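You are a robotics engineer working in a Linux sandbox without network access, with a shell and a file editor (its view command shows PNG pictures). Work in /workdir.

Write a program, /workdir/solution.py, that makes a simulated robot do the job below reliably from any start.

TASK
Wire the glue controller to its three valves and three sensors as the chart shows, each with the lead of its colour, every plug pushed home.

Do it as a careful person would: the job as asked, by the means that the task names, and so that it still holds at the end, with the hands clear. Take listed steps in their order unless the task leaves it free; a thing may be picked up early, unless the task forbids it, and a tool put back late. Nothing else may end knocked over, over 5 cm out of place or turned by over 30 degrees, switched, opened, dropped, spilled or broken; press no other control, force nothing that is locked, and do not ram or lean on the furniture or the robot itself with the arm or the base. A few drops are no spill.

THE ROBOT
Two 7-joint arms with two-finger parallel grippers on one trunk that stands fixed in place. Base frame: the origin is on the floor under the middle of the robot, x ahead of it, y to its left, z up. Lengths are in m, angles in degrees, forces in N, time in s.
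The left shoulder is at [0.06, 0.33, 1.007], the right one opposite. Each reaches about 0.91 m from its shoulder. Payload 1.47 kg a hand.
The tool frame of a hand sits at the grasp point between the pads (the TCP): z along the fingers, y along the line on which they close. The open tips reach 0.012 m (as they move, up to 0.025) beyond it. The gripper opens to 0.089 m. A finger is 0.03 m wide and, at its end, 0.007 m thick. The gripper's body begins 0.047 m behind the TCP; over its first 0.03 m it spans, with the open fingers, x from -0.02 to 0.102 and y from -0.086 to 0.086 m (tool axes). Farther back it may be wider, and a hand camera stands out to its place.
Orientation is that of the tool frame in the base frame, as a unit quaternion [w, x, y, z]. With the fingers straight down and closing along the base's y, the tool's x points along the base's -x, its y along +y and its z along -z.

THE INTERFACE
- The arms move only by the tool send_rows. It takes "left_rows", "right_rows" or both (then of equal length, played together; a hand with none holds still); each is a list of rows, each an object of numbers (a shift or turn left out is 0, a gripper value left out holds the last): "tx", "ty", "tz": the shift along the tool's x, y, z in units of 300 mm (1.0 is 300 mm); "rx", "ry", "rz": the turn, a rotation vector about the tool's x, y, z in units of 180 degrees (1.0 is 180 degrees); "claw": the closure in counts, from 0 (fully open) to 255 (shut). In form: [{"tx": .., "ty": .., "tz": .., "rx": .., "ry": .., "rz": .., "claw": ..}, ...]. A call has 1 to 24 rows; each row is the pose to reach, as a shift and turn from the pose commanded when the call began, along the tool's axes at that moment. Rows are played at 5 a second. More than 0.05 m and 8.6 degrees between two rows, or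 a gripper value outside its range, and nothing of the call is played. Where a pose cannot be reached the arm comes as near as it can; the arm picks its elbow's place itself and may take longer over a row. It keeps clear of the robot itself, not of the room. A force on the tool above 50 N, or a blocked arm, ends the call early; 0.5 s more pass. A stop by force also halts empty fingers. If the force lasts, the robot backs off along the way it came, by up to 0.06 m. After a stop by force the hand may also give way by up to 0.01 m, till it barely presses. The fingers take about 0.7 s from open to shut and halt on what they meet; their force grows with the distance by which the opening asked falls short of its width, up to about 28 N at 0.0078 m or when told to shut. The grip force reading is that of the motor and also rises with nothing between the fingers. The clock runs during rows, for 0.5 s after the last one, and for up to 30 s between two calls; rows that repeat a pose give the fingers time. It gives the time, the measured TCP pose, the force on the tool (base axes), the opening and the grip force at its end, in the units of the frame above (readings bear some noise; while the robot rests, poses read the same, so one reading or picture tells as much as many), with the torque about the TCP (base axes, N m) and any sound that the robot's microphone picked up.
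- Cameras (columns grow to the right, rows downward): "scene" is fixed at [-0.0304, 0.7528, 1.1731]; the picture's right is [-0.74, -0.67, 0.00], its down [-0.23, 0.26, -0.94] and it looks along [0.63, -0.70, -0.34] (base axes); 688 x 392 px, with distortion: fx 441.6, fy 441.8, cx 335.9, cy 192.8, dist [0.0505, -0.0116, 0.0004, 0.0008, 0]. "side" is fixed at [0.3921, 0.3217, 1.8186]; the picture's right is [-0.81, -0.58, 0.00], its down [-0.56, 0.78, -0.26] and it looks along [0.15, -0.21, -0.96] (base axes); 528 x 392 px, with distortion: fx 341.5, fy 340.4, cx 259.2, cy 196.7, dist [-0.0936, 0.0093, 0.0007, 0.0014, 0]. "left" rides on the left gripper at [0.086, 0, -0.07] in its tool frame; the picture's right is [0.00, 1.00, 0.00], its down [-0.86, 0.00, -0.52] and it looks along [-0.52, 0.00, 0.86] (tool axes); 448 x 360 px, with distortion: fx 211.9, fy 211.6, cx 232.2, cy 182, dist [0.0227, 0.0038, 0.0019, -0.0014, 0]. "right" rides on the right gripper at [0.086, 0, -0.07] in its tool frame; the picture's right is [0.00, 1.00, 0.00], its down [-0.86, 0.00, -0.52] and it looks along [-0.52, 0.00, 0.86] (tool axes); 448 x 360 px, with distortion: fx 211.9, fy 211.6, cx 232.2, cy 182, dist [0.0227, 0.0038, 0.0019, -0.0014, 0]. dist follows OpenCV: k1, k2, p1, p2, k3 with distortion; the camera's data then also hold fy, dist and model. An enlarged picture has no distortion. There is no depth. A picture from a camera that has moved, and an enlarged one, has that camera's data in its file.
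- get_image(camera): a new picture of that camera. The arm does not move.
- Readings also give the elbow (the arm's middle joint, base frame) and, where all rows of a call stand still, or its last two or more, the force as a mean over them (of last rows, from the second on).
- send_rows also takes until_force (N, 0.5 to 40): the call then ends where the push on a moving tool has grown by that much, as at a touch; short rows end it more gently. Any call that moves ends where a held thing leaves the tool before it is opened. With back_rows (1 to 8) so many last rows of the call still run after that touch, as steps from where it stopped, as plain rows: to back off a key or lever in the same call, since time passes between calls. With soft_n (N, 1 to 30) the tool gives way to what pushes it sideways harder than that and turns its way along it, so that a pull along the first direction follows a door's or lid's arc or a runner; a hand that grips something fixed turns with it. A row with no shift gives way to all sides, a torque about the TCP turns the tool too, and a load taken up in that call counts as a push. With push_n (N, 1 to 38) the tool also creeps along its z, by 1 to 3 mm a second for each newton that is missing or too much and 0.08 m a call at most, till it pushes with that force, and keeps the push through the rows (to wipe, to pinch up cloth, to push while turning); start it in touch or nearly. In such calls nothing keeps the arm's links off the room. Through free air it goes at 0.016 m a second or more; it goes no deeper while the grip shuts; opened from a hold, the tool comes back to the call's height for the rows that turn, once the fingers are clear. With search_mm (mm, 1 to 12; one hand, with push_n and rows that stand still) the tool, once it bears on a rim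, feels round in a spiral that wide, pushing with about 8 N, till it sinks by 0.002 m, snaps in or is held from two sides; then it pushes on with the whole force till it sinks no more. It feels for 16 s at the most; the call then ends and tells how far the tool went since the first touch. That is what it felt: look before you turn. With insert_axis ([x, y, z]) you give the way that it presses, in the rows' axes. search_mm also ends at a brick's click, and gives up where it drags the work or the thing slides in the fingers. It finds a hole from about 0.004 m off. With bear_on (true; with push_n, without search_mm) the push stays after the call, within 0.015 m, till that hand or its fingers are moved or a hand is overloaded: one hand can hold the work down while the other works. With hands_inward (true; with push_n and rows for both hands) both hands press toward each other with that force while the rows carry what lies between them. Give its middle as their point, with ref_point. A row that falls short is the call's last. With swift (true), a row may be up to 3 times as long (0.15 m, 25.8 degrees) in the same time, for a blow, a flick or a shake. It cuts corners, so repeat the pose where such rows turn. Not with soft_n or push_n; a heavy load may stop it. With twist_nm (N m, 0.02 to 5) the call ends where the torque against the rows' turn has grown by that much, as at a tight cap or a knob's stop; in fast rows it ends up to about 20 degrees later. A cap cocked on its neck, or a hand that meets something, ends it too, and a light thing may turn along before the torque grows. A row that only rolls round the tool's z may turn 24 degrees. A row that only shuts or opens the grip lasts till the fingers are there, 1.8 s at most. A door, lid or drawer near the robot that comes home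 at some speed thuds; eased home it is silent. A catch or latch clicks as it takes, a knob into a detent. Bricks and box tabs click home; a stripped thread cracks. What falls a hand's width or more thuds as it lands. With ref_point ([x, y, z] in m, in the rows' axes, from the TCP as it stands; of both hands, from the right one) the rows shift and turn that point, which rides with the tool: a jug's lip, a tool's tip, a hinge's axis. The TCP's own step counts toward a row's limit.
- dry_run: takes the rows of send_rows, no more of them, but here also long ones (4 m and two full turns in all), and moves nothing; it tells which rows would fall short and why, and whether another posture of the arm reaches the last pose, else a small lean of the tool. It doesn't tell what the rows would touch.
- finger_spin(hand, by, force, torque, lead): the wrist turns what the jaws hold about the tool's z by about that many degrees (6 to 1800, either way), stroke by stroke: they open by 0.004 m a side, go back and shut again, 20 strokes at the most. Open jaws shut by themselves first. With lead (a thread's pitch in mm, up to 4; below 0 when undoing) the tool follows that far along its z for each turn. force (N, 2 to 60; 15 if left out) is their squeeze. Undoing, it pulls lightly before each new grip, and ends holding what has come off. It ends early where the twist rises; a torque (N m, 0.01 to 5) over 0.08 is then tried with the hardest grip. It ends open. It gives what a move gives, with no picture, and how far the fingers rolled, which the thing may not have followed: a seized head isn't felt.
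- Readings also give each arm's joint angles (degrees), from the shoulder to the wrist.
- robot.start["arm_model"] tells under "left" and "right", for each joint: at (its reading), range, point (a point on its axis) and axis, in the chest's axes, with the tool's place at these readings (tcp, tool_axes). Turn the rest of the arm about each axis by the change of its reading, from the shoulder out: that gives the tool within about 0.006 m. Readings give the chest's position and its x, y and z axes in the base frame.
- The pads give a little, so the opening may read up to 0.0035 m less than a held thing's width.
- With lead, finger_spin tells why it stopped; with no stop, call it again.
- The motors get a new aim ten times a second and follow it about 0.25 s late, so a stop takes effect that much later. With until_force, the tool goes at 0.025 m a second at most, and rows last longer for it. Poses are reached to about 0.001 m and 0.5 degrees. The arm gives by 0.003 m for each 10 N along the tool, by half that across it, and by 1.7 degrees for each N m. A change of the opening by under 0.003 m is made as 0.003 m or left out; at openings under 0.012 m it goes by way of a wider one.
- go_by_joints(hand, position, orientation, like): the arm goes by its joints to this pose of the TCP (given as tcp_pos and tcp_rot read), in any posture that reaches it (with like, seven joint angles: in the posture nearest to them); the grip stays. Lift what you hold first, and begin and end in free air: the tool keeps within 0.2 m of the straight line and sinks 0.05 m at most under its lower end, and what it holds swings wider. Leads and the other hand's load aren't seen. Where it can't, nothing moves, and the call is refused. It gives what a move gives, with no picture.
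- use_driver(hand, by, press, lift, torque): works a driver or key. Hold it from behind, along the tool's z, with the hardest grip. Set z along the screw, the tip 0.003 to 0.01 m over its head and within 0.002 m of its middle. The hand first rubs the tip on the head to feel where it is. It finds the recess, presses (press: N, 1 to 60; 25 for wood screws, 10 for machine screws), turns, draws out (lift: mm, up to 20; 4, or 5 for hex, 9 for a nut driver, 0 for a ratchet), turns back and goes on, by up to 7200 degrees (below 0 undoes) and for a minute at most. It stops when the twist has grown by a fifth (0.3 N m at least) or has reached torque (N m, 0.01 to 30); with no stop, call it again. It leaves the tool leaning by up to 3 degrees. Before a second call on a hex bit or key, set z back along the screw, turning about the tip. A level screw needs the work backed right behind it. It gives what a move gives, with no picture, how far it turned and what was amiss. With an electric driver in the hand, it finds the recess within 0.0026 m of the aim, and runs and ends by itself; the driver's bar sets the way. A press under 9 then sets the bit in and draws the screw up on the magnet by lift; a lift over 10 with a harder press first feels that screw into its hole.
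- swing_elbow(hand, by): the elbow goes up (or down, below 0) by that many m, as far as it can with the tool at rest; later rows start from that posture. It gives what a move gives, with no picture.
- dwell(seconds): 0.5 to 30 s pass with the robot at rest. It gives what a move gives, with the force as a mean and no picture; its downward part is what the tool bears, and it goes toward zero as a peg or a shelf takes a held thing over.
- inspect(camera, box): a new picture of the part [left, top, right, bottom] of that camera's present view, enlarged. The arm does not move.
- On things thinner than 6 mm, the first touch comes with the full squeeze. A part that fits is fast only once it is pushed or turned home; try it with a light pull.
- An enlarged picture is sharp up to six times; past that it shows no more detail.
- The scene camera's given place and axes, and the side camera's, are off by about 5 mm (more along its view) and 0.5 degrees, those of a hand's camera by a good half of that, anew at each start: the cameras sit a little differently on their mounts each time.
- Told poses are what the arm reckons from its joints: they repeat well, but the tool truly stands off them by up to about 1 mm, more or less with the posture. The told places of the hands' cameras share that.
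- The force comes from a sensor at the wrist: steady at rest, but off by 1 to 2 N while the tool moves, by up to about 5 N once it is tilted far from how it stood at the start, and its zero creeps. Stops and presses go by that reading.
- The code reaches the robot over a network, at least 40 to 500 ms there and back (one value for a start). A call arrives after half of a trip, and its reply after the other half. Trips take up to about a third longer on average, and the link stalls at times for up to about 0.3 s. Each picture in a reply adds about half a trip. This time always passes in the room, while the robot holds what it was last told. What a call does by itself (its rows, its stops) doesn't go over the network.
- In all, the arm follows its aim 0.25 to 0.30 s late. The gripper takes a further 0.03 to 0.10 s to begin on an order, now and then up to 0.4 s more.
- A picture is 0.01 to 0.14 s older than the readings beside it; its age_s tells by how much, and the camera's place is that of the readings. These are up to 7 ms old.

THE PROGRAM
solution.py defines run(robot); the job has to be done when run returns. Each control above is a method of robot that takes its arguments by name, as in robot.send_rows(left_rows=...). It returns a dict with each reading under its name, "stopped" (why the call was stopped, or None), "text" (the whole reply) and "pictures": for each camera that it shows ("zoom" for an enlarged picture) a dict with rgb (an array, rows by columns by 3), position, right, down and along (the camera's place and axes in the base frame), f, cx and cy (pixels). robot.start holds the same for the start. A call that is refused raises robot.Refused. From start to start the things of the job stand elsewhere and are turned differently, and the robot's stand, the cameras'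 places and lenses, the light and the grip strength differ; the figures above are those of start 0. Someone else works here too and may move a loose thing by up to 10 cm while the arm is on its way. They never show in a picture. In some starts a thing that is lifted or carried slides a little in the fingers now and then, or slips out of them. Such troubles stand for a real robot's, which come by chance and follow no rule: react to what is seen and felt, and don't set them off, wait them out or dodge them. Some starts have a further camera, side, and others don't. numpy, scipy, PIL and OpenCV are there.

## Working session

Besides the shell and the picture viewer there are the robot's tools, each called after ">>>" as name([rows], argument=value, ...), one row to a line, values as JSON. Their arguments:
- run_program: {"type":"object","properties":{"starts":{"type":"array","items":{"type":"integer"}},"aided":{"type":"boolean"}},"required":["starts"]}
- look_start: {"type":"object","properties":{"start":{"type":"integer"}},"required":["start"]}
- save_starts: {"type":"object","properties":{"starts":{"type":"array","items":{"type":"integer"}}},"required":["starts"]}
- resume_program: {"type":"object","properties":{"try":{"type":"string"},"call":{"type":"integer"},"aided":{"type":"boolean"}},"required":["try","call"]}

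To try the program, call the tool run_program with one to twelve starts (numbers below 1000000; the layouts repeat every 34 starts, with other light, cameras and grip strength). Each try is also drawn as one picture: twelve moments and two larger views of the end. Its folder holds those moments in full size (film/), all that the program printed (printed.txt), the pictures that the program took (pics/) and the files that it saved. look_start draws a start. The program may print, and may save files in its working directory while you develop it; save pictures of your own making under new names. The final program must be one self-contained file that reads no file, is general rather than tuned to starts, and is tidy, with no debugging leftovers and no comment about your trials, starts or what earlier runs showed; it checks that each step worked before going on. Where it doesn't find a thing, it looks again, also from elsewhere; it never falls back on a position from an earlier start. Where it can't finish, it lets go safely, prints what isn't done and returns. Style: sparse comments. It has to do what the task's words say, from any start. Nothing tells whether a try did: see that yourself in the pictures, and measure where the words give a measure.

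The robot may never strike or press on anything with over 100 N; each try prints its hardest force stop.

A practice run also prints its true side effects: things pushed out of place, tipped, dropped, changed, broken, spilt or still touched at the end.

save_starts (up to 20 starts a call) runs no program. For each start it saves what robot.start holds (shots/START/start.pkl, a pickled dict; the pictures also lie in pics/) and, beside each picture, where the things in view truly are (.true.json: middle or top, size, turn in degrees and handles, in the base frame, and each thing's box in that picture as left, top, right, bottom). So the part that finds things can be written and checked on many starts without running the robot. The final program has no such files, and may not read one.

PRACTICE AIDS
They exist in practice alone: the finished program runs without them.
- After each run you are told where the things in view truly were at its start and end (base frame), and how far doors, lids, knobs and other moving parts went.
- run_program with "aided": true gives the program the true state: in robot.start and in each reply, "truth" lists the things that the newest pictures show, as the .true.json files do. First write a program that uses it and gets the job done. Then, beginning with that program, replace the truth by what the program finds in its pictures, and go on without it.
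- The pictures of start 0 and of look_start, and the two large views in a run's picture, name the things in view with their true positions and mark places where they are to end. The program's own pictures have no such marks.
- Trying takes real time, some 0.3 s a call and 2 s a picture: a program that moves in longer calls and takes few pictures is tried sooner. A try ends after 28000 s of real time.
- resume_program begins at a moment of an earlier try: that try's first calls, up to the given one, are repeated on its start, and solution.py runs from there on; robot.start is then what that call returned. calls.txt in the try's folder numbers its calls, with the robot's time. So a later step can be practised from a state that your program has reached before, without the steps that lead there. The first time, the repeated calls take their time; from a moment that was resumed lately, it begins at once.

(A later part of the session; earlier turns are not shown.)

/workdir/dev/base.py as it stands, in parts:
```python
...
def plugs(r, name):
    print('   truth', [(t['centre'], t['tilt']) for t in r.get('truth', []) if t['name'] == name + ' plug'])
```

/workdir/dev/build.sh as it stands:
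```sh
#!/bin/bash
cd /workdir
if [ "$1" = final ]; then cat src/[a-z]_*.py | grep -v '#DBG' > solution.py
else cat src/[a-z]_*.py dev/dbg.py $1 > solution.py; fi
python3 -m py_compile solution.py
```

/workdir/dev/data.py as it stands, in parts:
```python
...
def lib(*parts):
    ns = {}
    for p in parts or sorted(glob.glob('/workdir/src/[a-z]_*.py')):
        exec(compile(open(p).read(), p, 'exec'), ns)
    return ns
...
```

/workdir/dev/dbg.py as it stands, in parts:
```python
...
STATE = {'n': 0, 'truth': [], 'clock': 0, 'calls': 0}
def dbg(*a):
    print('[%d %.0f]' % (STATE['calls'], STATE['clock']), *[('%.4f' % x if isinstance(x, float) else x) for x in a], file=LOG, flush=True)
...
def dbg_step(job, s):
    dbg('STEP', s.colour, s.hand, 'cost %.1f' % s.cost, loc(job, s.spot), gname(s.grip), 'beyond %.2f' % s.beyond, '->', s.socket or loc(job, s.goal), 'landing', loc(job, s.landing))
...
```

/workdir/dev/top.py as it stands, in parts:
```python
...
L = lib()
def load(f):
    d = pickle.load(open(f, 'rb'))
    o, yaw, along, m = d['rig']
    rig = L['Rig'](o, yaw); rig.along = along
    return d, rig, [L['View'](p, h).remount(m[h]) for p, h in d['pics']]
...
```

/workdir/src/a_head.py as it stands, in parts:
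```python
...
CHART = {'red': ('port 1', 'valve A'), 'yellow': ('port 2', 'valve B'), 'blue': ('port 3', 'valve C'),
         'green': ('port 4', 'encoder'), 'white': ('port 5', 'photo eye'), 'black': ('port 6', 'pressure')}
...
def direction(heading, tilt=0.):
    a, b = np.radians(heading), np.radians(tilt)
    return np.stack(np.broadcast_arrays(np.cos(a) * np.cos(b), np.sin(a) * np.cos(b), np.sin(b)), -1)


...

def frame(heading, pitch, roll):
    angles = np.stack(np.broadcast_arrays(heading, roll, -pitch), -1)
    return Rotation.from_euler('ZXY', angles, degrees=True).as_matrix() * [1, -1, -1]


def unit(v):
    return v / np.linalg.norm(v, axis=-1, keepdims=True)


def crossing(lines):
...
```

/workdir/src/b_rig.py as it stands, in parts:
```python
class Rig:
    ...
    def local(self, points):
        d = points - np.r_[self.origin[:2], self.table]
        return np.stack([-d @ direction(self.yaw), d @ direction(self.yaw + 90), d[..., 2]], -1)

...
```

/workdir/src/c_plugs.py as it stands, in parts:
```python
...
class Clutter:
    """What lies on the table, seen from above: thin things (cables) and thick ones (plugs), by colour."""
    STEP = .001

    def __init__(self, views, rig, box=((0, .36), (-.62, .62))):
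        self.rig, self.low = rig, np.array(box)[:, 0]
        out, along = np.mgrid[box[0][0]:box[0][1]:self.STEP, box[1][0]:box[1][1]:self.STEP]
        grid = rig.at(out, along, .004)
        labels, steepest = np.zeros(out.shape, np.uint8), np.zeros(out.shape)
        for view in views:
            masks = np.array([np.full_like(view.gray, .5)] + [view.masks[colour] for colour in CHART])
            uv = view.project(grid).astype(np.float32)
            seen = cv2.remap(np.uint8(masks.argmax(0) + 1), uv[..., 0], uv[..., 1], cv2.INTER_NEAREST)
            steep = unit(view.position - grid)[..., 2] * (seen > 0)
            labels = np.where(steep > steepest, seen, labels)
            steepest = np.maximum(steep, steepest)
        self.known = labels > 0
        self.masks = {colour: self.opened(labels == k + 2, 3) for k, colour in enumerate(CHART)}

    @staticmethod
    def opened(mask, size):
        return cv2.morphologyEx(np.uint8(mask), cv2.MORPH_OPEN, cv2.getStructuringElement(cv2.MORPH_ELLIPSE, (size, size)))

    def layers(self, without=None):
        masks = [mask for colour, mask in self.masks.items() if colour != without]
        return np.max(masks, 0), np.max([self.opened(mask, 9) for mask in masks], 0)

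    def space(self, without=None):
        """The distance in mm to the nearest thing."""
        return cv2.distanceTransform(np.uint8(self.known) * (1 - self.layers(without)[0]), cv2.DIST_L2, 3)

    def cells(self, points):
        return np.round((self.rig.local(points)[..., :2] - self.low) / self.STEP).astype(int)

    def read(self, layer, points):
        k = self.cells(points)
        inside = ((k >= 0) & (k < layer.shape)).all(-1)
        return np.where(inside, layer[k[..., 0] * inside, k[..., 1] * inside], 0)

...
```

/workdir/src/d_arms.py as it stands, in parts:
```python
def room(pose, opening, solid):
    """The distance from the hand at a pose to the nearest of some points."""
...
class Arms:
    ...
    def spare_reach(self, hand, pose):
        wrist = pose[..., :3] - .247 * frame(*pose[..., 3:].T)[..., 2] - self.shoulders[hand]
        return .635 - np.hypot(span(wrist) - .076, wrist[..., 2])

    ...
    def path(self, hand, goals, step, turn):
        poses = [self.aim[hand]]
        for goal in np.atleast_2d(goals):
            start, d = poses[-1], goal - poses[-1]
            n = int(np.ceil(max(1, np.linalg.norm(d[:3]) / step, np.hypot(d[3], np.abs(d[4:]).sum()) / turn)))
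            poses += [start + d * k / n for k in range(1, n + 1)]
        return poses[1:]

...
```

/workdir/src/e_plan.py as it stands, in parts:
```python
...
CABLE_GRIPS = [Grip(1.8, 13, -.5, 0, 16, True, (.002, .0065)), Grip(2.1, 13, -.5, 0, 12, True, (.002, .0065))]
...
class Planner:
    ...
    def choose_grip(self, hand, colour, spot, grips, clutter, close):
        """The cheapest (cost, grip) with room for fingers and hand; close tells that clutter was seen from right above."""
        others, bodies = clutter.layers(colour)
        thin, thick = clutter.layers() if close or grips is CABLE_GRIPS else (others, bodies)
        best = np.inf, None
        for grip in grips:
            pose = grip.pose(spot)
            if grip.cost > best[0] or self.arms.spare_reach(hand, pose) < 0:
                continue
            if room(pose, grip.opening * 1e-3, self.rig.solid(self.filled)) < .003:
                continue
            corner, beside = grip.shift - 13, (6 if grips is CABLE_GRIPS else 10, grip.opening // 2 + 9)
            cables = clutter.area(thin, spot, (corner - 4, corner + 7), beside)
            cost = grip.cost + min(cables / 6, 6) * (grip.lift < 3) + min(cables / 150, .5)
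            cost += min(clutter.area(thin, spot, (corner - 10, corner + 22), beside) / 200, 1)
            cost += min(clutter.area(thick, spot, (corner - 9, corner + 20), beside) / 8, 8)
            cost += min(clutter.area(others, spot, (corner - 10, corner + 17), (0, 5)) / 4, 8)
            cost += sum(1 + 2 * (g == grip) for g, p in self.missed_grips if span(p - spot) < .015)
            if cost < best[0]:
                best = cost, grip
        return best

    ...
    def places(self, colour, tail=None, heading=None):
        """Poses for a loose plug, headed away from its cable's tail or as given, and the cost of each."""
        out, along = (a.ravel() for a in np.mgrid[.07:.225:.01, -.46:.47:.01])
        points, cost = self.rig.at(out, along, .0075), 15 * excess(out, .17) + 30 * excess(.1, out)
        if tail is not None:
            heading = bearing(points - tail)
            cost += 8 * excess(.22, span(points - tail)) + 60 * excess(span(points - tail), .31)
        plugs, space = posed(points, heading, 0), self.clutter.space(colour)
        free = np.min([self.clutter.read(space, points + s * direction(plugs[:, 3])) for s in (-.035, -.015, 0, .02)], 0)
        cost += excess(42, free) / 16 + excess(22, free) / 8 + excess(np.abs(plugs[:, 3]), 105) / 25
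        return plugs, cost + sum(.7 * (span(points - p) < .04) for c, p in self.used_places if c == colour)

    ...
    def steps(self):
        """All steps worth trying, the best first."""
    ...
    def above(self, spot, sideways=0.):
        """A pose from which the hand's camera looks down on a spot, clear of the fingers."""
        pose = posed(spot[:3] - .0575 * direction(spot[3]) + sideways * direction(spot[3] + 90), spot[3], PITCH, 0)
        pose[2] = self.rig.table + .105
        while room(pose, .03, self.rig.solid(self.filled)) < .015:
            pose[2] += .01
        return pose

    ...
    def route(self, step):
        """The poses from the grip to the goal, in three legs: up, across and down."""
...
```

```bash
cd /workdir; cat src/f_job.py; cat dev/dbg.py
```

```text
POSTURE = (20, -35, 0, 142, 0, 52, 20)
VIEWPOINTS = ((.245, .26), (.21, .19), (.27, .33))
SEARCH = [(0, 0)] + [(r * np.sin(a), r * np.cos(a)) for r, n in ((.0022, 6),) for a in np.arange(n) * 2 * np.pi / n]


class Job:
    def __init__(self, robot):
        self.arms = Arms(robot)
        self.rig = self.plan = self.rig_views = self.held = None
        self.tints = {}

    def find_rig(self):
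        arms = self.arms
        views = [camera for camera, _ in arms.cameras.values()]
        for x, y, z in ((.44, -.03, 1.), (.5, .08, 1.04), (.4, -.12, 1.08)):
            arms.move({hand: np.array([x, y + .25 * side, z, 0, 45, 0]) for hand, side in SIDE.items()})
            views += [arms.look(hand, box) for hand in SIDE for box in ([0, 0, 250, 200], [198, 0, 448, 200])]
            rig = find_rig(views)
            if rig is None:
                continue
            for out, along, heading, roll in ((.17, .16, 0, -30), (.17, .33, 0, 30), (.16, .27, -70, 0)):
                arms.move({hand: rig.pose(out, side * along, .17, side * heading, PITCH, side * roll) for hand, side in SIDE.items()})
                views += [arms.look(hand) for hand in SIDE]
            mounts, seen = calibrate(rig, views)
            if len(seen) >= 10:
                self.rig, self.plan, self.rig_views, arms.mounts = rig, Planner(arms, rig), views, mounts
                return True
        return False

    def feel_table(self):
        """Touches a bare spot with each hand, and sets the rig's height and the cameras by it."""
        arms, rig, clutter = self.arms, self.rig, self.plan.clutter
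        heights = []
        for hand, side in SIDE.items():
            out, along = np.mgrid[.1:.22:.005, .12:.42:.005].reshape(2, -1)
            spots = rig.at(out, side * along, .0075)
            spot = spots[np.argmax(np.minimum(clutter.read(clutter.space(), spots), 30) - 20 * np.abs(along - .25))]
            resting = Grip(shift=13).pose(posed(spot, rig.yaw, 0))
            arms.move({hand: shifted(resting, .012 * UP)}, opening=.02)
            if arms.move({hand: shifted(resting, -.014 * UP)}, step=.002, until_force=4):
                heights.append(arms.measured(hand)[2] - resting[2] + rig.table + .0015)
            dbg('touch', hand, np.array(heights), rig.table, arms.force(hand))  #DBG
            arms.move({hand: shifted(resting, .1 * UP)})
        if heights:
            arms.mounts, _ = calibrate(rig, self.rig_views, np.mean(heights))
        dbg('rig', rig.origin, rig.yaw, arms.mounts['left'] * 1e3, arms.mounts['right'] * 1e3)  #DBG

    def survey(self, viewpoint=0):
        """Looks over the table with both hands, for the loose plugs and the cables."""
        arms, rig, plan = self.arms, self.rig, self.plan
        out, along = VIEWPOINTS[viewpoint % len(VIEWPOINTS)]
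        arms.move({hand: rig.pose(out, side * along, .3, 0, 22) for hand, side in SIDE.items()}, opening=.0888)
        views = []
        for hand in SIDE:
            arms.unwind(hand, POSTURE)
        for hand in SIDE:
            tiles = [arms.look(hand, box) for box in ([0, 0, 268, 215], [180, 0, 448, 215])]
            self.tints[hand] = table_tint(tiles, rig)
            views += [classify(tile, self.tints[hand], rig.table) for tile in tiles]
        for socket in list(plan.filled):
            if any(locate_socket(view, rig.socket(socket), rig.yaw, .005) is not None for view in views):
                dbg('EMPTY', socket)  #DBG
                plan.filled.remove(socket)
        plan.clutter, plan.plugs = Clutter(views, rig), {}
        for colour in filter(plan.free_sockets, CHART):
            loose, found = len(plan.free_sockets(colour)), []
            for lift in (0, .025):
                if len(found) < loose:
                    found += [f for view in views for f in find_plugs(view, colour, rig, lift)]
                    found = [f for f in distinct(found) if not self.is_seated(f[1])]
            plan.plugs[colour] = [pose for _, pose in found[:loose]]
        dbg_survey(self, views)  #DBG

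    def is_seated(self, plug):
        out, along, _ = self.rig.local(plug[:3])
        near = any(abs(along - self.rig.along[socket]) < .05 for socket in self.plan.filled)
        return near and out < .03 and abs(wrap(plug[3] - self.rig.yaw)) < 25

    def hover(self, step, spot, sideways=0.):
        hand, other = step.hand, OTHER[step.hand]
        self.arms.move({hand: self.plan.above(spot, sideways), other: self.plan.parking(other)}, opening=.029)
        return classify(self.arms.look(hand, [107, 2, 357, 202]), self.tints[hand], self.rig.table)

    def measure_plug(self, step):
        """Measures the plug from two places above it; gives the last view and its pose, or no pose if it is gone."""
        rig, plug, sightings = self.rig, step.spot, []
        outward = (self.arms.shoulders[step.hand] - plug[:3]) @ direction(plug[3] + 90)
        for sideways in (.06 * np.sign(outward), 0):
            view, found = self.hover(step, plug, sideways), []
            for lift in (0, .02, .04):
                found = found or [p for _, p in distinct(find_plugs(view, step.colour, rig, lift))
                                  if span(p - plug) < .03 and abs(wrap(p[3] - plug[3])) < 30]
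            if not found:
                dbg('not found at hover', sideways)  #DBG
                return view, []
            seen = min(found, key=lambda p: span(p - plug))
            plug = posed(seen[:3], plug[3] + wrap(seen[3] - plug[3]), 0)
            sightings.append((view, seen[:3]))
        free = posed(crossing([(view.position, point) for view, point in sightings]), plug[3], 0)
        for gap, spread in ((2., [.001, .001, .002, 2, 8]), (.9, [.0005, .0005, .001, 1, 3])):
            scores = [plug_score(view, step.colour, gap) for view, _ in sightings]
            score, free = climb(lambda poses: sum(s(poses) for s in scores) / 2, free, spread)
        dbg_plug(self, 'hover %.2f' % score, step.colour, free)  #DBG
        height = free[2] - rig.table
        if score < .5 or not -.008 < height < .07:
            return view, []
        if height < .0135 and abs(free[4]) < 5.5:
            ray = free[:3] - view.position
            free = posed(free[:3] + ray * (.0075 - height) / ray[2], free[3], 0)
        free[2] = max(free[2], rig.table + .0075)
        return view, [free]

    def examine(self, step):
        """Looks at the spot from close by, and settles on a grip; false if there is no good one."""
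        grips = CABLE_GRIPS if step.beyond else PLUG_GRIPS
        view, spots = (self.hover(step, step.spot), []) if step.beyond else self.measure_plug(step)
        out, along, _ = self.rig.local(step.spot[:3])
        clutter = Clutter([view], self.rig, ((out - .08, out + .08), (along - .08, along + .08)))
        if step.beyond:
            for spot in clutter.cables(step.colour, 5):
                turn = wrap(2 * (spot[3] - step.spot[3])) / 2
                if span(spot - step.spot) < .025 and abs(turn) < 35:
                    spots.append(posed(spot[:3], step.spot[3] + turn, 0))
        choices = [(*self.plan.choose_grip(step.hand, step.colour, spot, grips, clutter, True), spot) for spot in spots]
        cost, grip, spot = min(choices, key=lambda c: c[0] + 20 * span(c[2] - step.spot), default=(np.inf, None, None))
        dbg_grip(self, step, view, cost, grip, spot)  #DBG
        if cost > step.allowance:
            return False
        step.spot, step.grip = spot, grip
        return True

    def pick(self, step):
        arms, hand, grip = self.arms, step.hand, step.grip
        pose, start = grip.pose(step.spot), grip.pose(step.spot, .06)
        while room(start, .03, self.rig.solid(self.plan.filled)) < .003 and start[2] < self.rig.table + .2:
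            start[2] += .01
        stopped = arms.move({hand: [start, grip.pose(step.spot, .022)]}, opening=grip.opening * 1e-3, step=.025)
        stopped = stopped or arms.move({hand: pose}, step=.005, until_force=5)
        off = arms.measured(hand) - pose
        if off[2] < (.003 if step.beyond else .0055 - grip.lift * 5e-4) and span(off) < .004:
            arms.move({hand: shifted(arms.aim[hand], .0007 * bool(stopped) * UP)}, opening=0)
            dbg('closed', arms.width(hand), 'short', off[2], bool(stopped))  #DBG
            if grip.widths[0] < arms.width(hand) < grip.widths[1]:
                centre = [.013 - grip.shift * 1e-3, 0, -.0232 - grip.lift * 1e-3 - max(off[2], 0)]
                self.held = frame(0, PITCH, 0).T @ np.array([centre, [1, 0, 0]]).T
                return True
        dbg('pick failed', off, stopped)  #DBG
        self.let_go(hand, grip.opening * 1e-3, start)
        return False

    def let_go(self, hand, opening, leave):
        self.arms.move({hand: self.arms.aim[hand]}, opening=max(opening, self.arms.width(hand) + .004))
        self.arms.move({hand: leave}, step=.025)

    def holds(self, hand):
        return self.arms.width(hand) > .002

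    def carry(self, step):
        """Lifts a loose lead clear of the others and lays it out anew on the way to the goal; false if it got lost."""
        arms, hand = self.arms, step.hand
        up, across, down = self.plan.route(step)
        stopped = arms.move({hand: up}, step=.03)
        dbg_hang(self, step, 'risen', across)  #DBG
        if across is not None and not stopped:
            stopped = arms.glide(hand, across, hold=4)
            dbg_hang(self, step, 'across', across)  #DBG
        stopped = stopped or arms.move({hand: down}, step=.025)
        return not stopped and self.holds(hand)

    def set_down(self, step):
        arms, hand = self.arms, step.hand
        x, y, _, heading, _, _ = arms.aim[hand]
        low = np.array([x, y, self.rig.table + .031, heading, PITCH, 0])
        arms.move({hand: shifted(low, .02 * UP)}, step=.025)
        arms.move({hand: low}, step=.005, until_force=4)
        self.let_go(hand, step.grip.opening * 1e-3, shifted(low, .08 * UP))

    def put_back(self, step):
        """Lays down a plug that would not go in."""
        step.socket, step.spot = None, self.held_plug(step.hand)
        self.plan.aim_goal(step)
        self.carry(step)

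    def held_plug(self, hand):
        pose = self.arms.measured(hand)
        centre, axis = (frame(*pose[3:]) @ self.held).T
        return posed(pose[:3] + centre, bearing(axis), np.degrees(np.arcsin(axis[2])))

    def sight(self, step, doubt):
        """Measures the held plug and its socket with both cameras; gives the socket's place, or None.
        doubt is by how many degrees the plug may have tipped in the fingers."""
        arms, rig, hand = self.arms, self.rig, step.hand
        expected, socket = self.held_plug(hand), rig.socket(step.socket)
        corners = np.array(list(product((-.016, .016), repeat=3)))
        points = np.r_[socket + corners * [.3, 1, 1], expected[:3] + .02 * direction(*expected[3:]) + corners]
        own, side = views = [classify(arms.look_at(h, points), self.tints[h], rig.table) for h in (hand, OTHER[hand])]
        seen = [locate_socket(view, socket, rig.yaw, .007, .75) for view in views]
        if seen[0] is not None:
            ray = seen[0] - own.position
            socket = own.position + ray * (socket[2] - own.position[2]) / ray[2]
        if seen[1] is not None:
            ray, off = unit(seen[1] - side.position), socket - side.position
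            side.position = side.position + off - ray * (off @ ray)
        plug = expected
        for gap, spread, count in ((1.8, [.004, .0007, .003, 0, 6], 400), (.8, [.001, .0004, .001, 0, 3], 150),
                                   (.3, [.0003, .0002, .0003, 0, 1.5], 150)):
            scores = [nose_score(view, plug, gap) for view in views]
            _, plug = climb(lambda poses: sum(s(poses) for s in scores), plug, spread, 12, count)
        fits = [float(s(plug[None])[0]) for s in scores]
        dbg_sight(self, step, views, plug, expected, socket, seen, fits)  #DBG
        if min(fits) < .12:
            return None
        tipped = plug[4] - expected[4]
        axis = direction(plug[3], plug[4] - tipped * np.exp(-(tipped / 6) ** 2) * 4 / (4 + doubt ** 2))
        centre, pose = plug[:3] + .022 * (direction(*plug[3:]) - axis), arms.measured(hand)
        self.held = frame(*pose[3:]).T @ np.array([centre - pose[:3], axis]).T
        return socket

    def aligned(self, nose, roll, dip=1.):
        """The hand's pose that puts the middle of the held plug's nose at a point, dipping by a few degrees."""
        centre, axis = self.held.T
        pitch = np.degrees(np.arctan2(axis[2], axis[0])) - dip
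        return posed(nose - frame(self.rig.yaw, pitch, roll) @ (centre + .022 * axis), self.rig.yaw, pitch, roll)

    def push(self, hand, socket, roll):
        """Pushes the held plug in by short steps, giving way to side forces; tells how it ended."""
        arms, ahead = self.arms, direction(self.rig.yaw)
        near = self.aligned(socket - .009 * ahead, roll)
        arms.settle(hand, near)
        arms.heard, zero, nose = '', arms.force(hand), socket - .001 * ahead
        dips = [1., 4., -2., 7.]
        for _ in range(20):
            arms.move({hand: self.aligned(nose, roll, dips[0])}, step=.003, turn=1.5, hold=1, pressing=True)
            force, plug = arms.force(hand) - zero, self.held_plug(hand)
            push, depth = -force @ ahead, (plug[:3] + .027 * direction(*plug[3:]) - socket) @ ahead
            dbg('   push %.1f mm' % (depth * 1e3), force.round(1), dips[0], arms.heard)  #DBG
            if 'snap' in arms.heard:
                arms.move({hand: shifted(arms.aim[hand], .0003 * force)}, pressing=True)
                return 'home'
            if push > 12 and depth < .003:
                break
            nose = nose + .0003 * (force + push * ahead)
            if push < 20.5 and depth < .0125:
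                nose = nose + ahead * np.clip((23 - push) * .0004, 0, .002)
            elif len(dips) > 1:
                dips.pop(0)
            else:
                break
        arms.move({hand: shifted(arms.aim[hand], (near - arms.aim[hand])[:3] @ ahead * ahead)}, step=.004, pressing=True)
        return 'rim' if depth < .003 else 'stuck'

    def plug_in(self, step):
        arms, rig, plan, hand = self.arms, self.rig, self.plan, step.hand
        roll, side = plan.socket_roll(hand, step.socket), -SIDE[hand]
        standoff = plan.socket_pose(step.socket, STANDOFF, roll)
        arms.move({OTHER[hand]: rig.pose(.16, rig.along[step.socket] + side * .29, .15, 0, PITCH, -side * 30)})
        for doubt in (1, 3, 3):
            arms.move({hand: standoff}, step=.015)
            socket = self.sight(step, doubt) if self.holds(hand) and arms.arrived(hand, standoff) else None
            if socket is None:
                return False
            home = self.aligned(socket + .005 * direction(rig.yaw), roll)
            if abs(home[4] - PITCH) > 13 or room(home, .016, rig.solid(())) < .001:
                dbg('held askew', home, room(home, .016, rig.solid(())))  #DBG
                return False
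            for across, up in SEARCH if doubt > 1 else SEARCH[:1]:
                ended = self.push(hand, socket + across * direction(rig.yaw + 90) + up * UP, roll)
                dbg('PUSH', step.socket, ended)  #DBG
                if ended != 'rim' or not self.holds(hand):
                    break
            if ended == 'home':
                plan.filled.add(step.socket)
                self.let_go(hand, .025, shifted(arms.aim[hand], .05 * UP - .025 * direction(rig.yaw)))
                return True
        arms.move({hand: standoff}, step=.015)
        return False

    def do(self, step):
        """Does a step; true if a plug went home."""
        plan, hand, planned = self.plan, step.hand, step.spot
        dbg_step(self, step)  #DBG
        if not self.examine(step) or not self.pick(step):
            plan.missed_grips.append((step.grip, planned))
            return False
        if step.grip.rough and step.socket:
            step.socket = None
            plan.aim_goal(step)
        if self.carry(step) and step.socket:
            if self.plug_in(step):
                return True
            plan.missed_sockets.append((hand, step.socket))
            if self.holds(hand):
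                self.put_back(step)
        if self.holds(hand):
            plan.used_places.append((step.colour, self.arms.aim[hand][:3]))
            self.set_down(step)
        return False

    def run(self):
        if not self.find_rig():
            return
        self.survey()
        self.feel_table()
        plan, fruitless = self.plan, 0
        for _ in range(32):
            self.survey(fruitless // 2)
            if len(plan.filled) == len(PATTERN) or fruitless > 11:
                break
            step = next(filter(plan.can_do, plan.steps()[:25]), None)
            done = step and self.do(step)
            fruitless = 0 if done else fruitless + 1
            if step:
                plan.idle_steps[step.colour] = 0 if done else plan.idle_steps[step.colour] + 1


def run(robot):
    job = Job(robot)
    job.run()
    missing = [socket for socket in PATTERN if socket not in job.plan.filled]
    print('Not plugged: ' + ', '.join(missing) if missing else 'All twelve plugs are home.')




import pickle, os
np.set_printoptions(suppress=True, precision=4, linewidth=200)
LOG = open('log.txt', 'w')
STATE = {'n': 0, 'truth': [], 'clock': 0, 'calls': 0}
def dbg(*a):
    print('[%d %.0f]' % (STATE['calls'], STATE['clock']), *[('%.4f' % x if isinstance(x, float) else x) for x in a], file=LOG, flush=True)
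def dbg_move(arms, paths, k):
    r = arms.reply
    for h, path in paths.items():
        q = path[k:k + 24][-1]; e = (arms.measured(h) - q) * [1e3, 1e3, 1e3, 1, 1, 1]
        dbg('   mv', h[0], q.round(3).tolist(), 'err', e.round(1).tolist() if np.abs(e).max() > 1.6 else '', 'F', r[h + '_force'], 'w', r[h + '_grip_width'], np.round(r[h + '_joint angles']).astype(int).tolist(), (r['stopped'] or '')[:90], r.get('heard') or '')
def true_near(colour, p):
    T = [t for t in STATE['truth'] if t['name'] == colour + ' plug']
    if not T: return 'no truth'
    t = min(T, key=lambda t: np.linalg.norm(np.array(t['centre']) - p[:3]))
    return 'true-est %s tilt %d' % (((np.array(t['centre']) - p[:3]) * 1e3).round(1).tolist(), t['tilt'] - 90)
def dbg_plug(job, tag, colour, p):
    dbg(tag, job.rig.local(p[:3]), p[3:].round(1), true_near(colour, p))
def keep(name, job, views, **more):
    STATE['n'] += 1
    pickle.dump(dict(pics=[(v.raw, v.hand) for v in views], rig=(job.rig.origin, job.rig.yaw, job.rig.along, job.arms.mounts), tints=job.tints, filled=set(job.plan.filled), truth=STATE['truth'], **more), open('%03d_%s.pkl' % (STATE['calls'], name), 'wb'))
def dbg_survey(job, views):
    keep('map', job, views, plugs=job.plan.plugs)
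    dbg('MAP', ' '.join('%s:%s' % (c[:3], ','.join('(%.0f %.0f %.0f)' % (*job.rig.local(p[:3])[:2] * 1e3, wrap(p[3])) for p in P)) for c, P in job.plan.plugs.items()))
def dbg_sight(job, step, views, plug, expected, socket, seen, fits):
    keep('sight', job, views, plug=plug, expected=expected, socket=step.socket, colour=step.colour)
    dbg('sight est-exp', ((plug - expected) * [1e3, 1e3, 1e3, 1, 1]).round(1), 'tilt %.1f' % plug[4], 'socket', ((socket - job.rig.socket(step.socket)) * 1e3).round(1), [s is not None for s in seen], np.round(fits, 2), true_near(step.colour, plug))
def loc(job, p):
    return '-' if p is None else '(%.0f %.0f %.0f)' % (*job.rig.local(p[:3])[:2] * 1e3, p[3])
def gname(g):
    return None if g is None else 'sh%d li%g ro%g op%d%s' % (g.shift, g.lift, g.roll, g.opening, ' rough' * g.rough)
def dbg_step(job, s):
    dbg('STEP', s.colour, s.hand, 'cost %.1f' % s.cost, loc(job, s.spot), gname(s.grip), 'beyond %.2f' % s.beyond, '->', s.socket or loc(job, s.goal), 'landing', loc(job, s.landing))
def dbg_grip(job, step, view, cost, grip, spot):
    keep('hover', job, [view], spot=spot, colour=step.colour)
    dbg('grip %.1f' % cost, gname(grip), loc(job, spot))
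def dbg_hang(job, step, tag, across):
    if across is None or not HANG_PICS: return
    r = job.arms.robot.get_image(camera='scene'); pose = job.arms.measured(step.hand)
    T = [(np.array(t['centre']) - pose[:3]) for t in STATE['truth'] if t['name'] == step.colour + ' plug']
    dbg('hang', tag, 'pitch %.0f' % pose[4], [(np.array([d @ direction(pose[3]), d @ direction(pose[3] + 90), d[2]]) * 1e3).round().tolist() for d in T])
HANG_PICS = True
_view_init = View.__init__
def _init(self, picture, hand):
    _view_init(self, picture, hand); self.raw = picture
View.__init__ = _init
class Spy:
    def __init__(s, robot): s._r = robot
    def __getattr__(s, name):
        a = getattr(s._r, name)
        if name in ('start', 'Refused'): return a
        def f(**k):
            r = a(**k); STATE['calls'] += 1
            if r.get('truth'): STATE['truth'] = r['truth']
            if 'clock' in r: STATE['clock'] = r['clock']
            return r
        return f
_run = run
def run(robot):
    try: _run(Spy(robot))
    except Exception:
        import traceback; dbg(traceback.format_exc()); print(traceback.format_exc()[-600:])
```

```bash
cd /workdir; cat dev/top.py; cat dev/data.py; ls runs/015_start0 | head -30; ls shots | head -3; ls shots/0
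```

```text
"""top.py run_dir out.png [call numbers...] : the surveys as seen from above"""
import sys, glob, pickle, os
import numpy as np, cv2
sys.path.insert(0, '/workdir/dev')
from data import lib
L = lib()
def load(f):
    d = pickle.load(open(f, 'rb'))
    o, yaw, along, m = d['rig']
    rig = L['Rig'](o, yaw); rig.along = along
    return d, rig, [L['View'](p, h).remount(m[h]) for p, h in d['pics']]
def top(f, step=.0016, A=.52):
    d, rig, views = load(f)
    out, along = np.mgrid[-.03:.34:step, A:-A:-step]
    grid = rig.at(out, along, .004)
    img = np.zeros(out.shape + (3,), np.float32); best = np.zeros(out.shape)
    for v in views:
        s = v.sample(cv2.GaussianBlur(v.rgb, (0, 0), .7), grid)
        w = L['unit'](v.position - grid)[..., 2] * ~np.isnan(s[..., 0])
        img = np.where((w > best)[..., None], s, img); best = np.maximum(w, best)
    img = np.ascontiguousarray(np.clip(img * 150 / np.median(img.max(2)), 0, 255).astype(np.uint8)[..., ::-1])
    for c, P in d.get('plugs', {}).items():
        for p in P:
            u, a, _ = rig.local(p[:3] + .034 * L['direction'](p[3]))
            cv2.circle(img, (int((A - a) / step), int((u + .03) / step)), 2, (255, 0, 255), -1)
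    cv2.putText(img, os.path.basename(f)[:3], (3, 14), 0, .5, (0, 255, 255), 1)
    return img
if __name__ == '__main__':
    from mont import mont
    files = sorted(glob.glob(sys.argv[1] + '/*_map.pkl'), key=lambda f: int(os.path.basename(f).split('_')[0]))
    if len(sys.argv) > 3: files = [f for f in files if os.path.basename(f).split('_')[0].lstrip('0') in sys.argv[3:]]
    else: files = files[1:13]
    mont([top(f) for f in files], sys.argv[2], 2)
import sys, glob, pickle, os
import numpy as np
def lib(*parts):
    ns = {}
    for p in parts or sorted(glob.glob('/workdir/src/[a-z]_*.py')):
        exec(compile(open(p).read(), p, 'exec'), ns)
    return ns
def old_store(L, s):
    """runs/010 data in the survey's form"""
    import json, cv2
    f = f'/tmp/store010_{s}.pkl'
    if os.path.exists(f): return pickle.load(open(f, 'rb'))
    st = {}
    for n in 'rl0 rl1 rr0 rr1 ml0 ml1 mr0 mr1'.split():
        r = pickle.load(open(f'/workdir/runs/010_start{s}/{n}.pkl', 'rb'))
        st[n] = dict(pic=r['pictures']['zoom'], hand='left' if n[1] == 'l' else 'right', truth=r['truth'])
    for h in ('left', 'right'):
        p = json.load(open(f'/workdir/runs/010_start{s}/pics/000_{h}.json')); p['rgb'] = cv2.imread(f'/workdir/runs/010_start{s}/pics/000_{h}.png')[..., ::-1].copy()
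        st['s' + h[0]] = dict(pic=p, hand=h)
    V = {n: L['View'](d['pic'], d['hand']) for n, d in st.items()}
    rig = L['find_rig']([V[n] for n in V if n[0] == 'r'])
    m, seen = L['calibrate'](rig, [V[n] for n in V if n[0] in 'rs'])
    st['rig'] = (rig.origin, rig.yaw, rig.along, m)
    pickle.dump(st, open(f, 'wb'))
    return st
def stores(L):
    for s in (4, 6, 9, 13, 14, 17, 19, 20, 21, 22): yield s, old_store(L, s)
    for f in sorted(glob.glob('/workdir/runs/012*/store.pkl')): yield int(f.split('start')[1].split('/')[0]), pickle.load(open(f, 'rb'))
def unpack(L, st):
    o, yaw, along, m = st['rig']
    rig = L['Rig'](o, yaw); rig.along = along
    return rig, {n: L['View'](d['pic'], d['hand']).remount(m[d['hand']]) for n, d in st.items() if n != 'rig'}
def true_plugs(st, keys):
    T = {(t['name'].split()[0], tuple(t['centre'])) for n in keys for t in st[n]['truth'] if 'plug' in t['name']}
    return sorted(T)
020_map.pkl
031_map.pkl
042_sight.pkl
051_map.pkl
062_sight.pkl
071_map.pkl
088_map.pkl
099_sight.pkl
108_map.pkl
122_map.pkl
133_sight.pkl
138_sight.pkl
147_map.pkl
158_sight.pkl
167_map.pkl
178_sight.pkl
187_map.pkl
198_sight.pkl
203_sight.pkl
208_sight.pkl
220_map.pkl
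237_map.pkl
254_map.pkl
265_sight.pkl
274_map.pkl
285_sight.pkl
290_sight.pkl
299_map.pkl
316_map.pkl
333_map.pkl
0
1
10
pics
start.pkl
```

```bash
cd /workdir; cat > dev/plan_off.py <<'EOF'
"""plan_off.py map.pkl ... : the planner's best steps, offline"""
import sys, time, pickle
import numpy as np
sys.path.insert(0, '/workdir/dev')
from top import load, L
np.set_printoptions(suppress=True, precision=3, linewidth=200)
L['dbg'] = lambda *a: None
class FakeRobot:
    start = pickle.load(open('/workdir/shots/0/start.pkl', 'rb'))
def planner(f):
    d, rig, views = load(f)
    views = [L['classify'](v, d['tints'][v.hand], rig.table) for v in views]
    arms = L['Arms'](FakeRobot())
    plan = L['Planner'](arms, rig); plan.filled = set(d['filled'])
    plan.clutter = L['Clutter'](views, rig); plan.plugs = d['plugs']
    return plan, rig, views, d
def loc(rig, p):
    return '-' if p is None else '(%.0f %.0f %.0f)' % (*rig.local(p[:3])[:2] * 1e3, p[3])
def gname(g):
    return None if g is None else 'sh%d li%g ro%g op%d%s' % (g.shift, g.lift, g.roll, g.opening, ' rough' * g.rough)
if __name__ == '__main__':
    for f in sys.argv[1:]:
        t = time.time(); plan, rig, views, d = planner(f); t1 = time.time()
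        S = plan.steps(); t2 = time.time()
        print(f, 'load %.1f plan %.1f' % (t1 - t, t2 - t1), 'x', rig.origin, plan.filled)
        print('  ', ' '.join('%s:%s' % (c, ','.join(loc(rig, p) for p in P)) for c, P in plan.plugs.items()))
        for s in S[:6]:
            print('   ', s.colour, s.hand, 'cost %.1f' % s.cost, loc(rig, s.spot), gname(s.grip), 'beyond %.2f' % s.beyond, '->', s.socket or loc(rig, s.goal), 'landing', loc(rig, s.landing))
        up, ac, down = plan.route(S[0])
        for p in up + [ac] * (ac is not None) + down: print('      ', rig.local(p[:3]), p[3:].round(), 'spare %.3f' % plan.arms.spare_reach(S[0].hand, p))
EOF
python3 dev/plan_off.py runs/015_start0/031_map.pkl runs/015_start0/051_map.pkl runs/015_start1/0[23]*_map.pkl
```

```text
runs/015_start0/031_map.pkl load 0.3 plan 5.4 x [0.681 0.068 0.792] set()
   red:(79 -296 103),(30 -284 103) yellow:(162 298 292),(209 280 291) blue:(150 123 66),(101 106 67) green:(88 224 302),(130 197 302) white:(191 -179 90),(241 -180 90) black:(218 -115 274),(162 -105 272)
    blue left cost 1.9 (101 106 67) sh0 li0 ro0 op29 beyond 0.00 -> valve C landing (100 -10 -80)
    blue left cost 2.0 (150 123 66) sh0 li0 ro0 op29 beyond 0.00 -> valve C landing (120 -10 -85)
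    blue left cost 2.0 (101 106 67) sh0 li0 ro0 op29 beyond 0.00 -> port 3 landing (100 -200 -80)
    blue left cost 2.0 (150 123 66) sh0 li0 ro0 op29 beyond 0.00 -> port 3 landing (130 -200 -88)
    blue right cost 2.3 (101 106 67) sh0 li0 ro0 op29 beyond 0.00 -> port 3 landing (100 -200 -80)
    blue right cost 2.3 (150 123 66) sh0 li0 ro0 op29 beyond 0.00 -> port 3 landing (130 -200 -88)
       [0.106 0.094 0.101] [67. 30.  0.] spare 0.163
       [0.102 0.109 0.513] [-16.  30.   0.] spare 0.062
       [ 0.065 -0.053  0.52 ] [-30.  46.   0.] spare 0.060
       [ 0.065 -0.053  0.47 ] [-30.  46.   0.] spare 0.096
       [0.076 0.006 0.41 ] [-30.  46.   0.] spare 0.163
       [0.115 0.211 0.202] [-0. 30.  0.] spare 0.291
       [0.115 0.211 0.105] [-0. 30.  0.] spare 0.321
       [0.095 0.211 0.075] [-0. 30.  0.] spare 0.304
runs/015_start0/051_map.pkl load 0.3 plan 4.5 x [0.681 0.068 0.792] {'port 3'}
   red:(79 -296 103),(31 -283 102) yellow:(163 299 292),(209 279 291) blue:(150 126 65) green:(88 224 302),(130 197 301) white:(241 -179 90),(191 -179 91) black:(218 -115 274),(168 -105 270)
    blue left cost -3.8 (150 126 65) sh0 li0 ro0 op29 beyond 0.00 -> valve C landing -
    blue left cost -1.2 (150 126 65) sh0 li0 ro0 op29 beyond 0.00 -> (100 -200 -103) landing -
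    blue right cost -1.2 (150 126 65) sh0 li0 ro0 op29 beyond 0.00 -> (100 -200 -103) landing -
    white right cost 2.9 (191 -179 91) sh0 li0 ro0 op29 beyond 0.00 -> port 5 landing (170 -290 -98)
    white right cost 2.9 (241 -179 90) sh0 li0 ro0 op29 beyond 0.00 -> port 5 landing (170 -290 -98)
    red right cost 2.9 (79 -296 103) sh0 li0 ro0 op29 beyond 0.00 -> port 1 landing (100 -200 -83)
       [0.156 0.114 0.101] [65. 30.  0.] spare 0.220
       [0.135 0.162 0.126] [33. 30.  0.] spare 0.287
       [0.115 0.211 0.105] [-0. 30.  0.] spare 0.321
       [0.095 0.211 0.075] [-0. 30.  0.] spare 0.304
runs/015_start1/020_map.pkl load 0.2 plan 5.6 x [ 0.582 -0.03   0.79 ] set()
   red:(128 -212 114),(82 -192 113) yellow:(231 242 268),(182 240 268) blue:(37 52 104),(86 39 105) green:(89 264 238),(47 238 238) white:(175 -250 85),(225 -247 86) black:(233 -157 258),(183 -167 258)
    red right cost 3.2 (128 -212 114) sh0 li0 ro0 op29 beyond 0.00 -> port 1 landing (110 -110 -82)
    blue left cost 3.5 (86 39 105) sh-10 li0 ro0 op22 rough beyond 0.00 -> (120 140 90) landing (110 -110 -87)
    blue right cost 3.6 (86 39 105) sh-10 li0 ro0 op22 rough beyond 0.00 -> (100 -20 90) landing (130 -360 -96)
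    yellow left cost 3.7 (182 240 268) sh0 li0 ro0 op29 beyond 0.00 -> port 2 landing (150 300 92)
    yellow left cost 3.7 (231 242 268) sh0 li0 ro0 op29 beyond 0.00 -> port 2 landing (170 310 97)
    white right cost 3.7 (175 -250 85) sh0 li0 ro0 op29 beyond 0.00 -> port 5 landing (170 -310 -97)
       [ 0.123 -0.224  0.101] [114.  30.   0.] spare 0.258
       [ 0.052 -0.179  0.513] [14. 30.  0.] spare 0.095
       [ 0.06  -0.118  0.521] [21. 30.  0.] spare 0.083
       [ 0.06  -0.118  0.471] [21. 30.  0.] spare 0.124
       [ 0.068 -0.059  0.41 ] [21. 30.  0.] spare 0.160
       [0.115 0.105 0.24 ] [-0. 30.  0.] spare 0.177
       [0.115 0.105 0.105] [-0. 30.  0.] spare 0.213
       [0.095 0.105 0.075] [-0. 30.  0.] spare 0.204
runs/015_start1/031_map.pkl load 0.3 plan 5.5 x [ 0.581 -0.03   0.792] set()
   red:(127 -211 113),(81 -191 113) yellow:(181 241 268),(231 241 268) blue:(85 39 105),(37 51 105) green:(89 264 238),(47 237 237) white:(224 -246 85),(174 -249 86) black:(232 -156 259),(183 -171 258)
    blue left cost 1.0 (85 39 105) sh-3 li0 ro0 op22 beyond 0.00 -> valve C landing (100 -70 -82)
    blue left cost 1.1 (85 39 105) sh-3 li0 ro0 op22 beyond 0.00 -> port 3 landing (130 330 88)
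    blue right cost 1.4 (85 39 105) sh-3 li0 ro0 op22 beyond 0.00 -> port 3 landing (130 330 88)
    blue right cost 2.5 (85 39 105) sh-3 li0 ro0 op22 beyond 0.00 -> (110 140 90) landing (110 -110 -90)
    blue left cost 2.5 (85 39 105) sh-3 li0 ro0 op22 beyond 0.00 -> (100 140 90) landing (110 -110 -93)
    red right cost 3.2 (127 -211 113) sh0 li0 ro0 op29 beyond 0.00 -> port 1 landing (110 -110 -82)
       [0.1   0.023 0.101] [105.  30.   0.] spare 0.066
       [0.062 0.024 0.513] [-36.  33.   0.] spare 0.059
       [ 0.075 -0.12   0.521] [-47.  49.   0.] spare 0.061
       [ 0.075 -0.12   0.471] [-47.  49.   0.] spare 0.097
       [ 0.083 -0.06   0.41 ] [-47.  49.   0.] spare 0.172
       [0.115 0.21  0.138] [-0. 30.  0.] spare 0.377
       [0.115 0.21  0.105] [-0. 30.  0.] spare 0.385
       [0.095 0.21  0.075] [-0. 30.  0.] spare 0.372
```

```bash
cd /workdir; python3 -m cProfile -s tottime dev/plan_off.py runs/015_start0/031_map.pkl | sed -n 16,36p
```

```text
       [0.095 0.211 0.075] [-0. 30.  0.] spare 0.304
         1140821 function calls (1124528 primitive calls) in 5.891 seconds

   Ordered by: internal time

   ncalls  tottime  percall  cumtime  percall filename:lineno(function)
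     2368    1.782    0.001    1.782    0.001 {morphologyEx}
     1634    1.653    0.001    1.680    0.001 a_head.py:56(frame)
      282    0.565    0.002    0.565    0.002 {distanceTransform}
     5208    0.255    0.000    0.255    0.000 {method 'reduce' of 'numpy.ufunc' objects}
    10403    0.116    0.000    0.216    0.000 a_head.py:31(direction)
        4    0.081    0.020    0.081    0.020 a_head.py:91(project)
      174    0.065    0.000    0.065    0.000 {dilate}
    15259    0.060    0.000    0.070    0.000 shape_base.py:380(stack)
     2216    0.058    0.000    0.145    0.000 b_rig.py:9(at)
     1895    0.045    0.000    0.110    0.000 _linalg.py:2623(norm)
        3    0.042    0.014    0.107    0.036 c_plugs.py:185(run_length)
    88/85    0.042    0.000    0.044    0.001 {built-in method _imp.create_dynamic}
     1479    0.039    0.000    0.188    0.000 c_plugs.py:162(read)
      488    0.039    0.000    0.039    0.000 {built-in method marshal.loads}
    58744    0.034    0.000    0.034    0.000 {built-in method numpy.array}
```

```bash
cd /workdir; python3 - <<'EOF'
import re
p='src/a_head.py'; s=open(p).read()
old=s[s.index('def frame('):s.index('def unit(')]
new='''def frame(heading, pitch, roll):
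    """The tool's axes, as columns."""
    heading, pitch, roll = np.broadcast_arrays(heading, np.radians(pitch), roll)
    ahead, right, up = direction(heading), -direction(heading + 90, roll), direction(heading + 90, roll + 90)
    cos, sin = np.cos(pitch)[..., None], np.sin(pitch)[..., None]
    return np.stack([cos * ahead + sin * up, right, sin * ahead - cos * up], -1)


'''
open(p,'w').write(s.replace(old,new))
p='src/c_plugs.py'; s=open(p).read()
old=s[s.index('    def layers(self'):s.index('    def cells(self')]
s=s.replace(old,'')
s=s.replace('''        self.known = labels > 0
        self.masks = {colour: self.opened(labels == k + 2, 3) for k, colour in enumerate(CHART)}
''','''        self.masks = {colour: self.opened(labels == k + 2, 3) for k, colour in enumerate(CHART)}
        bodies = {colour: self.opened(mask, 9) for colour, mask in self.masks.items()}
        self.thin, self.thick, self.space = {}, {}, {}
        for without in (None, *CHART):
            self.thin[without], self.thick[without] = (np.max([masks[c] for c in CHART if c != without], 0)
                                                       for masks in (self.masks, bodies))
            self.space[without] = cv2.distanceTransform(np.uint8(labels > 0) * (1 - self.thin[without]), cv2.DIST_L2, 3)
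''')
s=s.replace('''    """What lies on the table, seen from above: thin things (cables) and thick ones (plugs), by colour."""''',
'''    """The table seen from above. Its layers, each without the lead of one colour (or None): all things (thin),
    plugs (thick) and the distance in mm to the nearest thing (space)."""''')
open(p,'w').write(s)
p='src/e_plan.py'; s=open(p).read()
s=s.replace('''        others, bodies = clutter.layers(colour)
        thin, thick = clutter.layers() if close or grips is CABLE_GRIPS else (others, bodies)
        best = np.inf, None
''','''        without = None if close or grips is CABLE_GRIPS else colour
        others, thin, thick = clutter.thin[colour], clutter.thin[without], clutter.thick[without]
        best, solid = (np.inf, None), self.rig.solid(self.filled)
''')
s=s.replace("if room(pose, grip.opening * 1e-3, self.rig.solid(self.filled)) < .003:","if room(pose, grip.opening * 1e-3, solid) < .003:")
s=s.replace("self.clutter.space(colour)","self.clutter.space[colour]")
open(p,'w').write(s)
p='src/f_job.py'; s=open(p).read()
s=s.replace("clutter.space()","clutter.space[None]")
open(p,'w').write(s)
EOF
python3 - <<'EOF'
import sys; sys.path.insert(0,'/workdir/dev')
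from data import lib
import numpy as np
from scipy.spatial.transform import Rotation
L=lib()
a=np.random.rand(5,3)*100
print(np.abs(L['frame'](a[:,0],a[:,1],a[:,2])-Rotation.from_euler('ZXY', a[:,[0,2,1]]*[1,1,-1], degrees=True).as_matrix() * [1, -1, -1]).max(), L['frame'](0,30,0))
EOF
python3 dev/plan_off.py runs/015_start0/031_map.pkl runs/015_start2/0[23]*_map.pkl runs/015_start3/03*_map.pkl | grep -v spare; dev/build.sh
```

```text
3.885780586188048e-16 [[ 8.66025404e-01 -6.12323400e-17  5.00000000e-01]
 [ 3.06161700e-17 -1.00000000e+00 -5.30287619e-17]
 [ 5.00000000e-01 -0.00000000e+00 -8.66025404e-01]]
runs/015_start0/031_map.pkl load 0.3 plan 1.1 x [0.681 0.068 0.792] set()
   red:(79 -296 103),(30 -284 103) yellow:(162 298 292),(209 280 291) blue:(150 123 66),(101 106 67) green:(88 224 302),(130 197 302) white:(191 -179 90),(241 -180 90) black:(218 -115 274),(162 -105 272)
    blue left cost 1.9 (101 106 67) sh0 li0 ro0 op29 beyond 0.00 -> valve C landing (100 -10 -80)
    blue left cost 2.0 (150 123 66) sh0 li0 ro0 op29 beyond 0.00 -> valve C landing (120 -10 -85)
    blue left cost 2.0 (101 106 67) sh0 li0 ro0 op29 beyond 0.00 -> port 3 landing (100 -200 -80)
    blue left cost 2.0 (150 123 66) sh0 li0 ro0 op29 beyond 0.00 -> port 3 landing (130 -200 -88)
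    blue right cost 2.3 (101 106 67) sh0 li0 ro0 op29 beyond 0.00 -> port 3 landing (100 -200 -80)
    blue right cost 2.3 (150 123 66) sh0 li0 ro0 op29 beyond 0.00 -> port 3 landing (130 -200 -88)
runs/015_start2/020_map.pkl load 0.3 plan 1.2 x [0.632 0.071 0.79 ] set()
   red:(63 -253 95),(113 -258 95) yellow:(223 198 272),(173 202 273) blue:(143 11 82),(94 4 81) green:(124 83 305),(84 113 305) white:(191 -233 74),(240 -220 74) black:(249 -116 274),(199 -112 274)
    green right cost 2.3 (124 83 305) sh0 li0 ro0 op29 beyond 0.00 -> port 4 landing (120 200 85)
    red right cost 2.5 (113 -258 95) sh0 li0 ro0 op29 beyond 0.00 -> port 1 landing (70 -170 -76)
    green left cost 2.6 (84 113 305) sh0 li0 ro0 op29 beyond 0.00 -> port 4 landing (100 200 80)
    green left cost 2.6 (124 83 305) sh0 li0 ro0 op29 beyond 0.00 -> port 4 landing (120 200 85)
    white right cost 2.6 (191 -233 74) sh0 li0 ro0 op29 beyond 0.00 -> port 5 landing (170 -290 -97)
    white right cost 2.6 (240 -220 74) sh0 li0 ro0 op29 beyond 0.00 -> port 5 landing (170 -290 -97)
runs/015_start2/031_map.pkl load 0.2 plan 1.2 x [0.631 0.071 0.791] set()
   red:(112 -257 94),(62 -252 94) yellow:(222 198 272),(172 202 272) blue:(93 5 82),(143 11 82) green:(124 84 305),(83 113 306) white:(191 -232 75),(239 -220 74) black:(248 -116 274),(198 -112 274)
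    green right cost 2.3 (124 84 305) sh0 li0 ro0 op29 beyond 0.00 -> port 4 landing (110 200 82)
    red right cost 2.6 (112 -257 94) sh0 li0 ro0 op29 beyond 0.00 -> port 1 landing (90 330 77)
    green left cost 2.6 (83 113 306) sh0 li0 ro0 op29 beyond 0.00 -> port 4 landing (100 200 80)
    green left cost 2.6 (124 84 305) sh0 li0 ro0 op29 beyond 0.00 -> port 4 landing (110 200 82)
    white right cost 2.7 (191 -232 75) sh0 li0 ro0 op29 beyond 0.00 -> port 5 landing (170 -290 -98)
    white right cost 2.7 (239 -220 74) sh0 li0 ro0 op29 beyond 0.00 -> port 5 landing (170 -290 -98)
runs/015_start3/031_map.pkl load 0.2 plan 1.4 x [ 0.581 -0.08   0.792] set()
   red:(41 -258 61),(82 -232 60) yellow:(236 258 297),(192 282 297) blue:(124 -11 74),(76 -20 75) green:(113 214 232),(74 183 231) white:(193 -239 108),(241 -253 105) black:(171 -133 283),(220 -147 284)
    blue left cost 1.6 (76 -20 75) sh0 li0 ro0 op29 beyond 0.00 -> valve C landing (100 -80 -82)
    blue left cost 1.6 (124 -11 74) sh0 li0 ro0 op29 beyond 0.00 -> valve C landing (120 -80 -86)
    blue left cost 1.7 (124 -11 74) sh0 li0 ro0 op29 beyond 0.00 -> port 3 landing (130 310 88)
    blue left cost 1.7 (76 -20 75) sh0 li0 ro0 op29 beyond 0.00 -> port 3 landing (130 310 88)
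    blue right cost 2.0 (124 -11 74) sh0 li0 ro0 op29 beyond 0.00 -> port 3 landing (130 310 88)
    blue right cost 2.0 (76 -20 75) sh0 li0 ro0 op29 beyond 0.00 -> port 3 landing (130 310 88)
```

```bash
cd /workdir; python3 - <<'EOF'
p='dev/dbg.py'; s=open(p).read()
s=s.replace("def dbg_step(job, s):\n","LIMIT = 99\ndef dbg_step(job, s):\n    STATE['steps'] = STATE.get('steps', 0) + 1\n    if STATE['steps'] > LIMIT: raise SystemError('step limit')\n")
open(p,'w').write(s)
EOF
echo "LIMIT = 5" > /tmp/lim.py; dev/build.sh /tmp/lim.py
```

```text
(no output)
```

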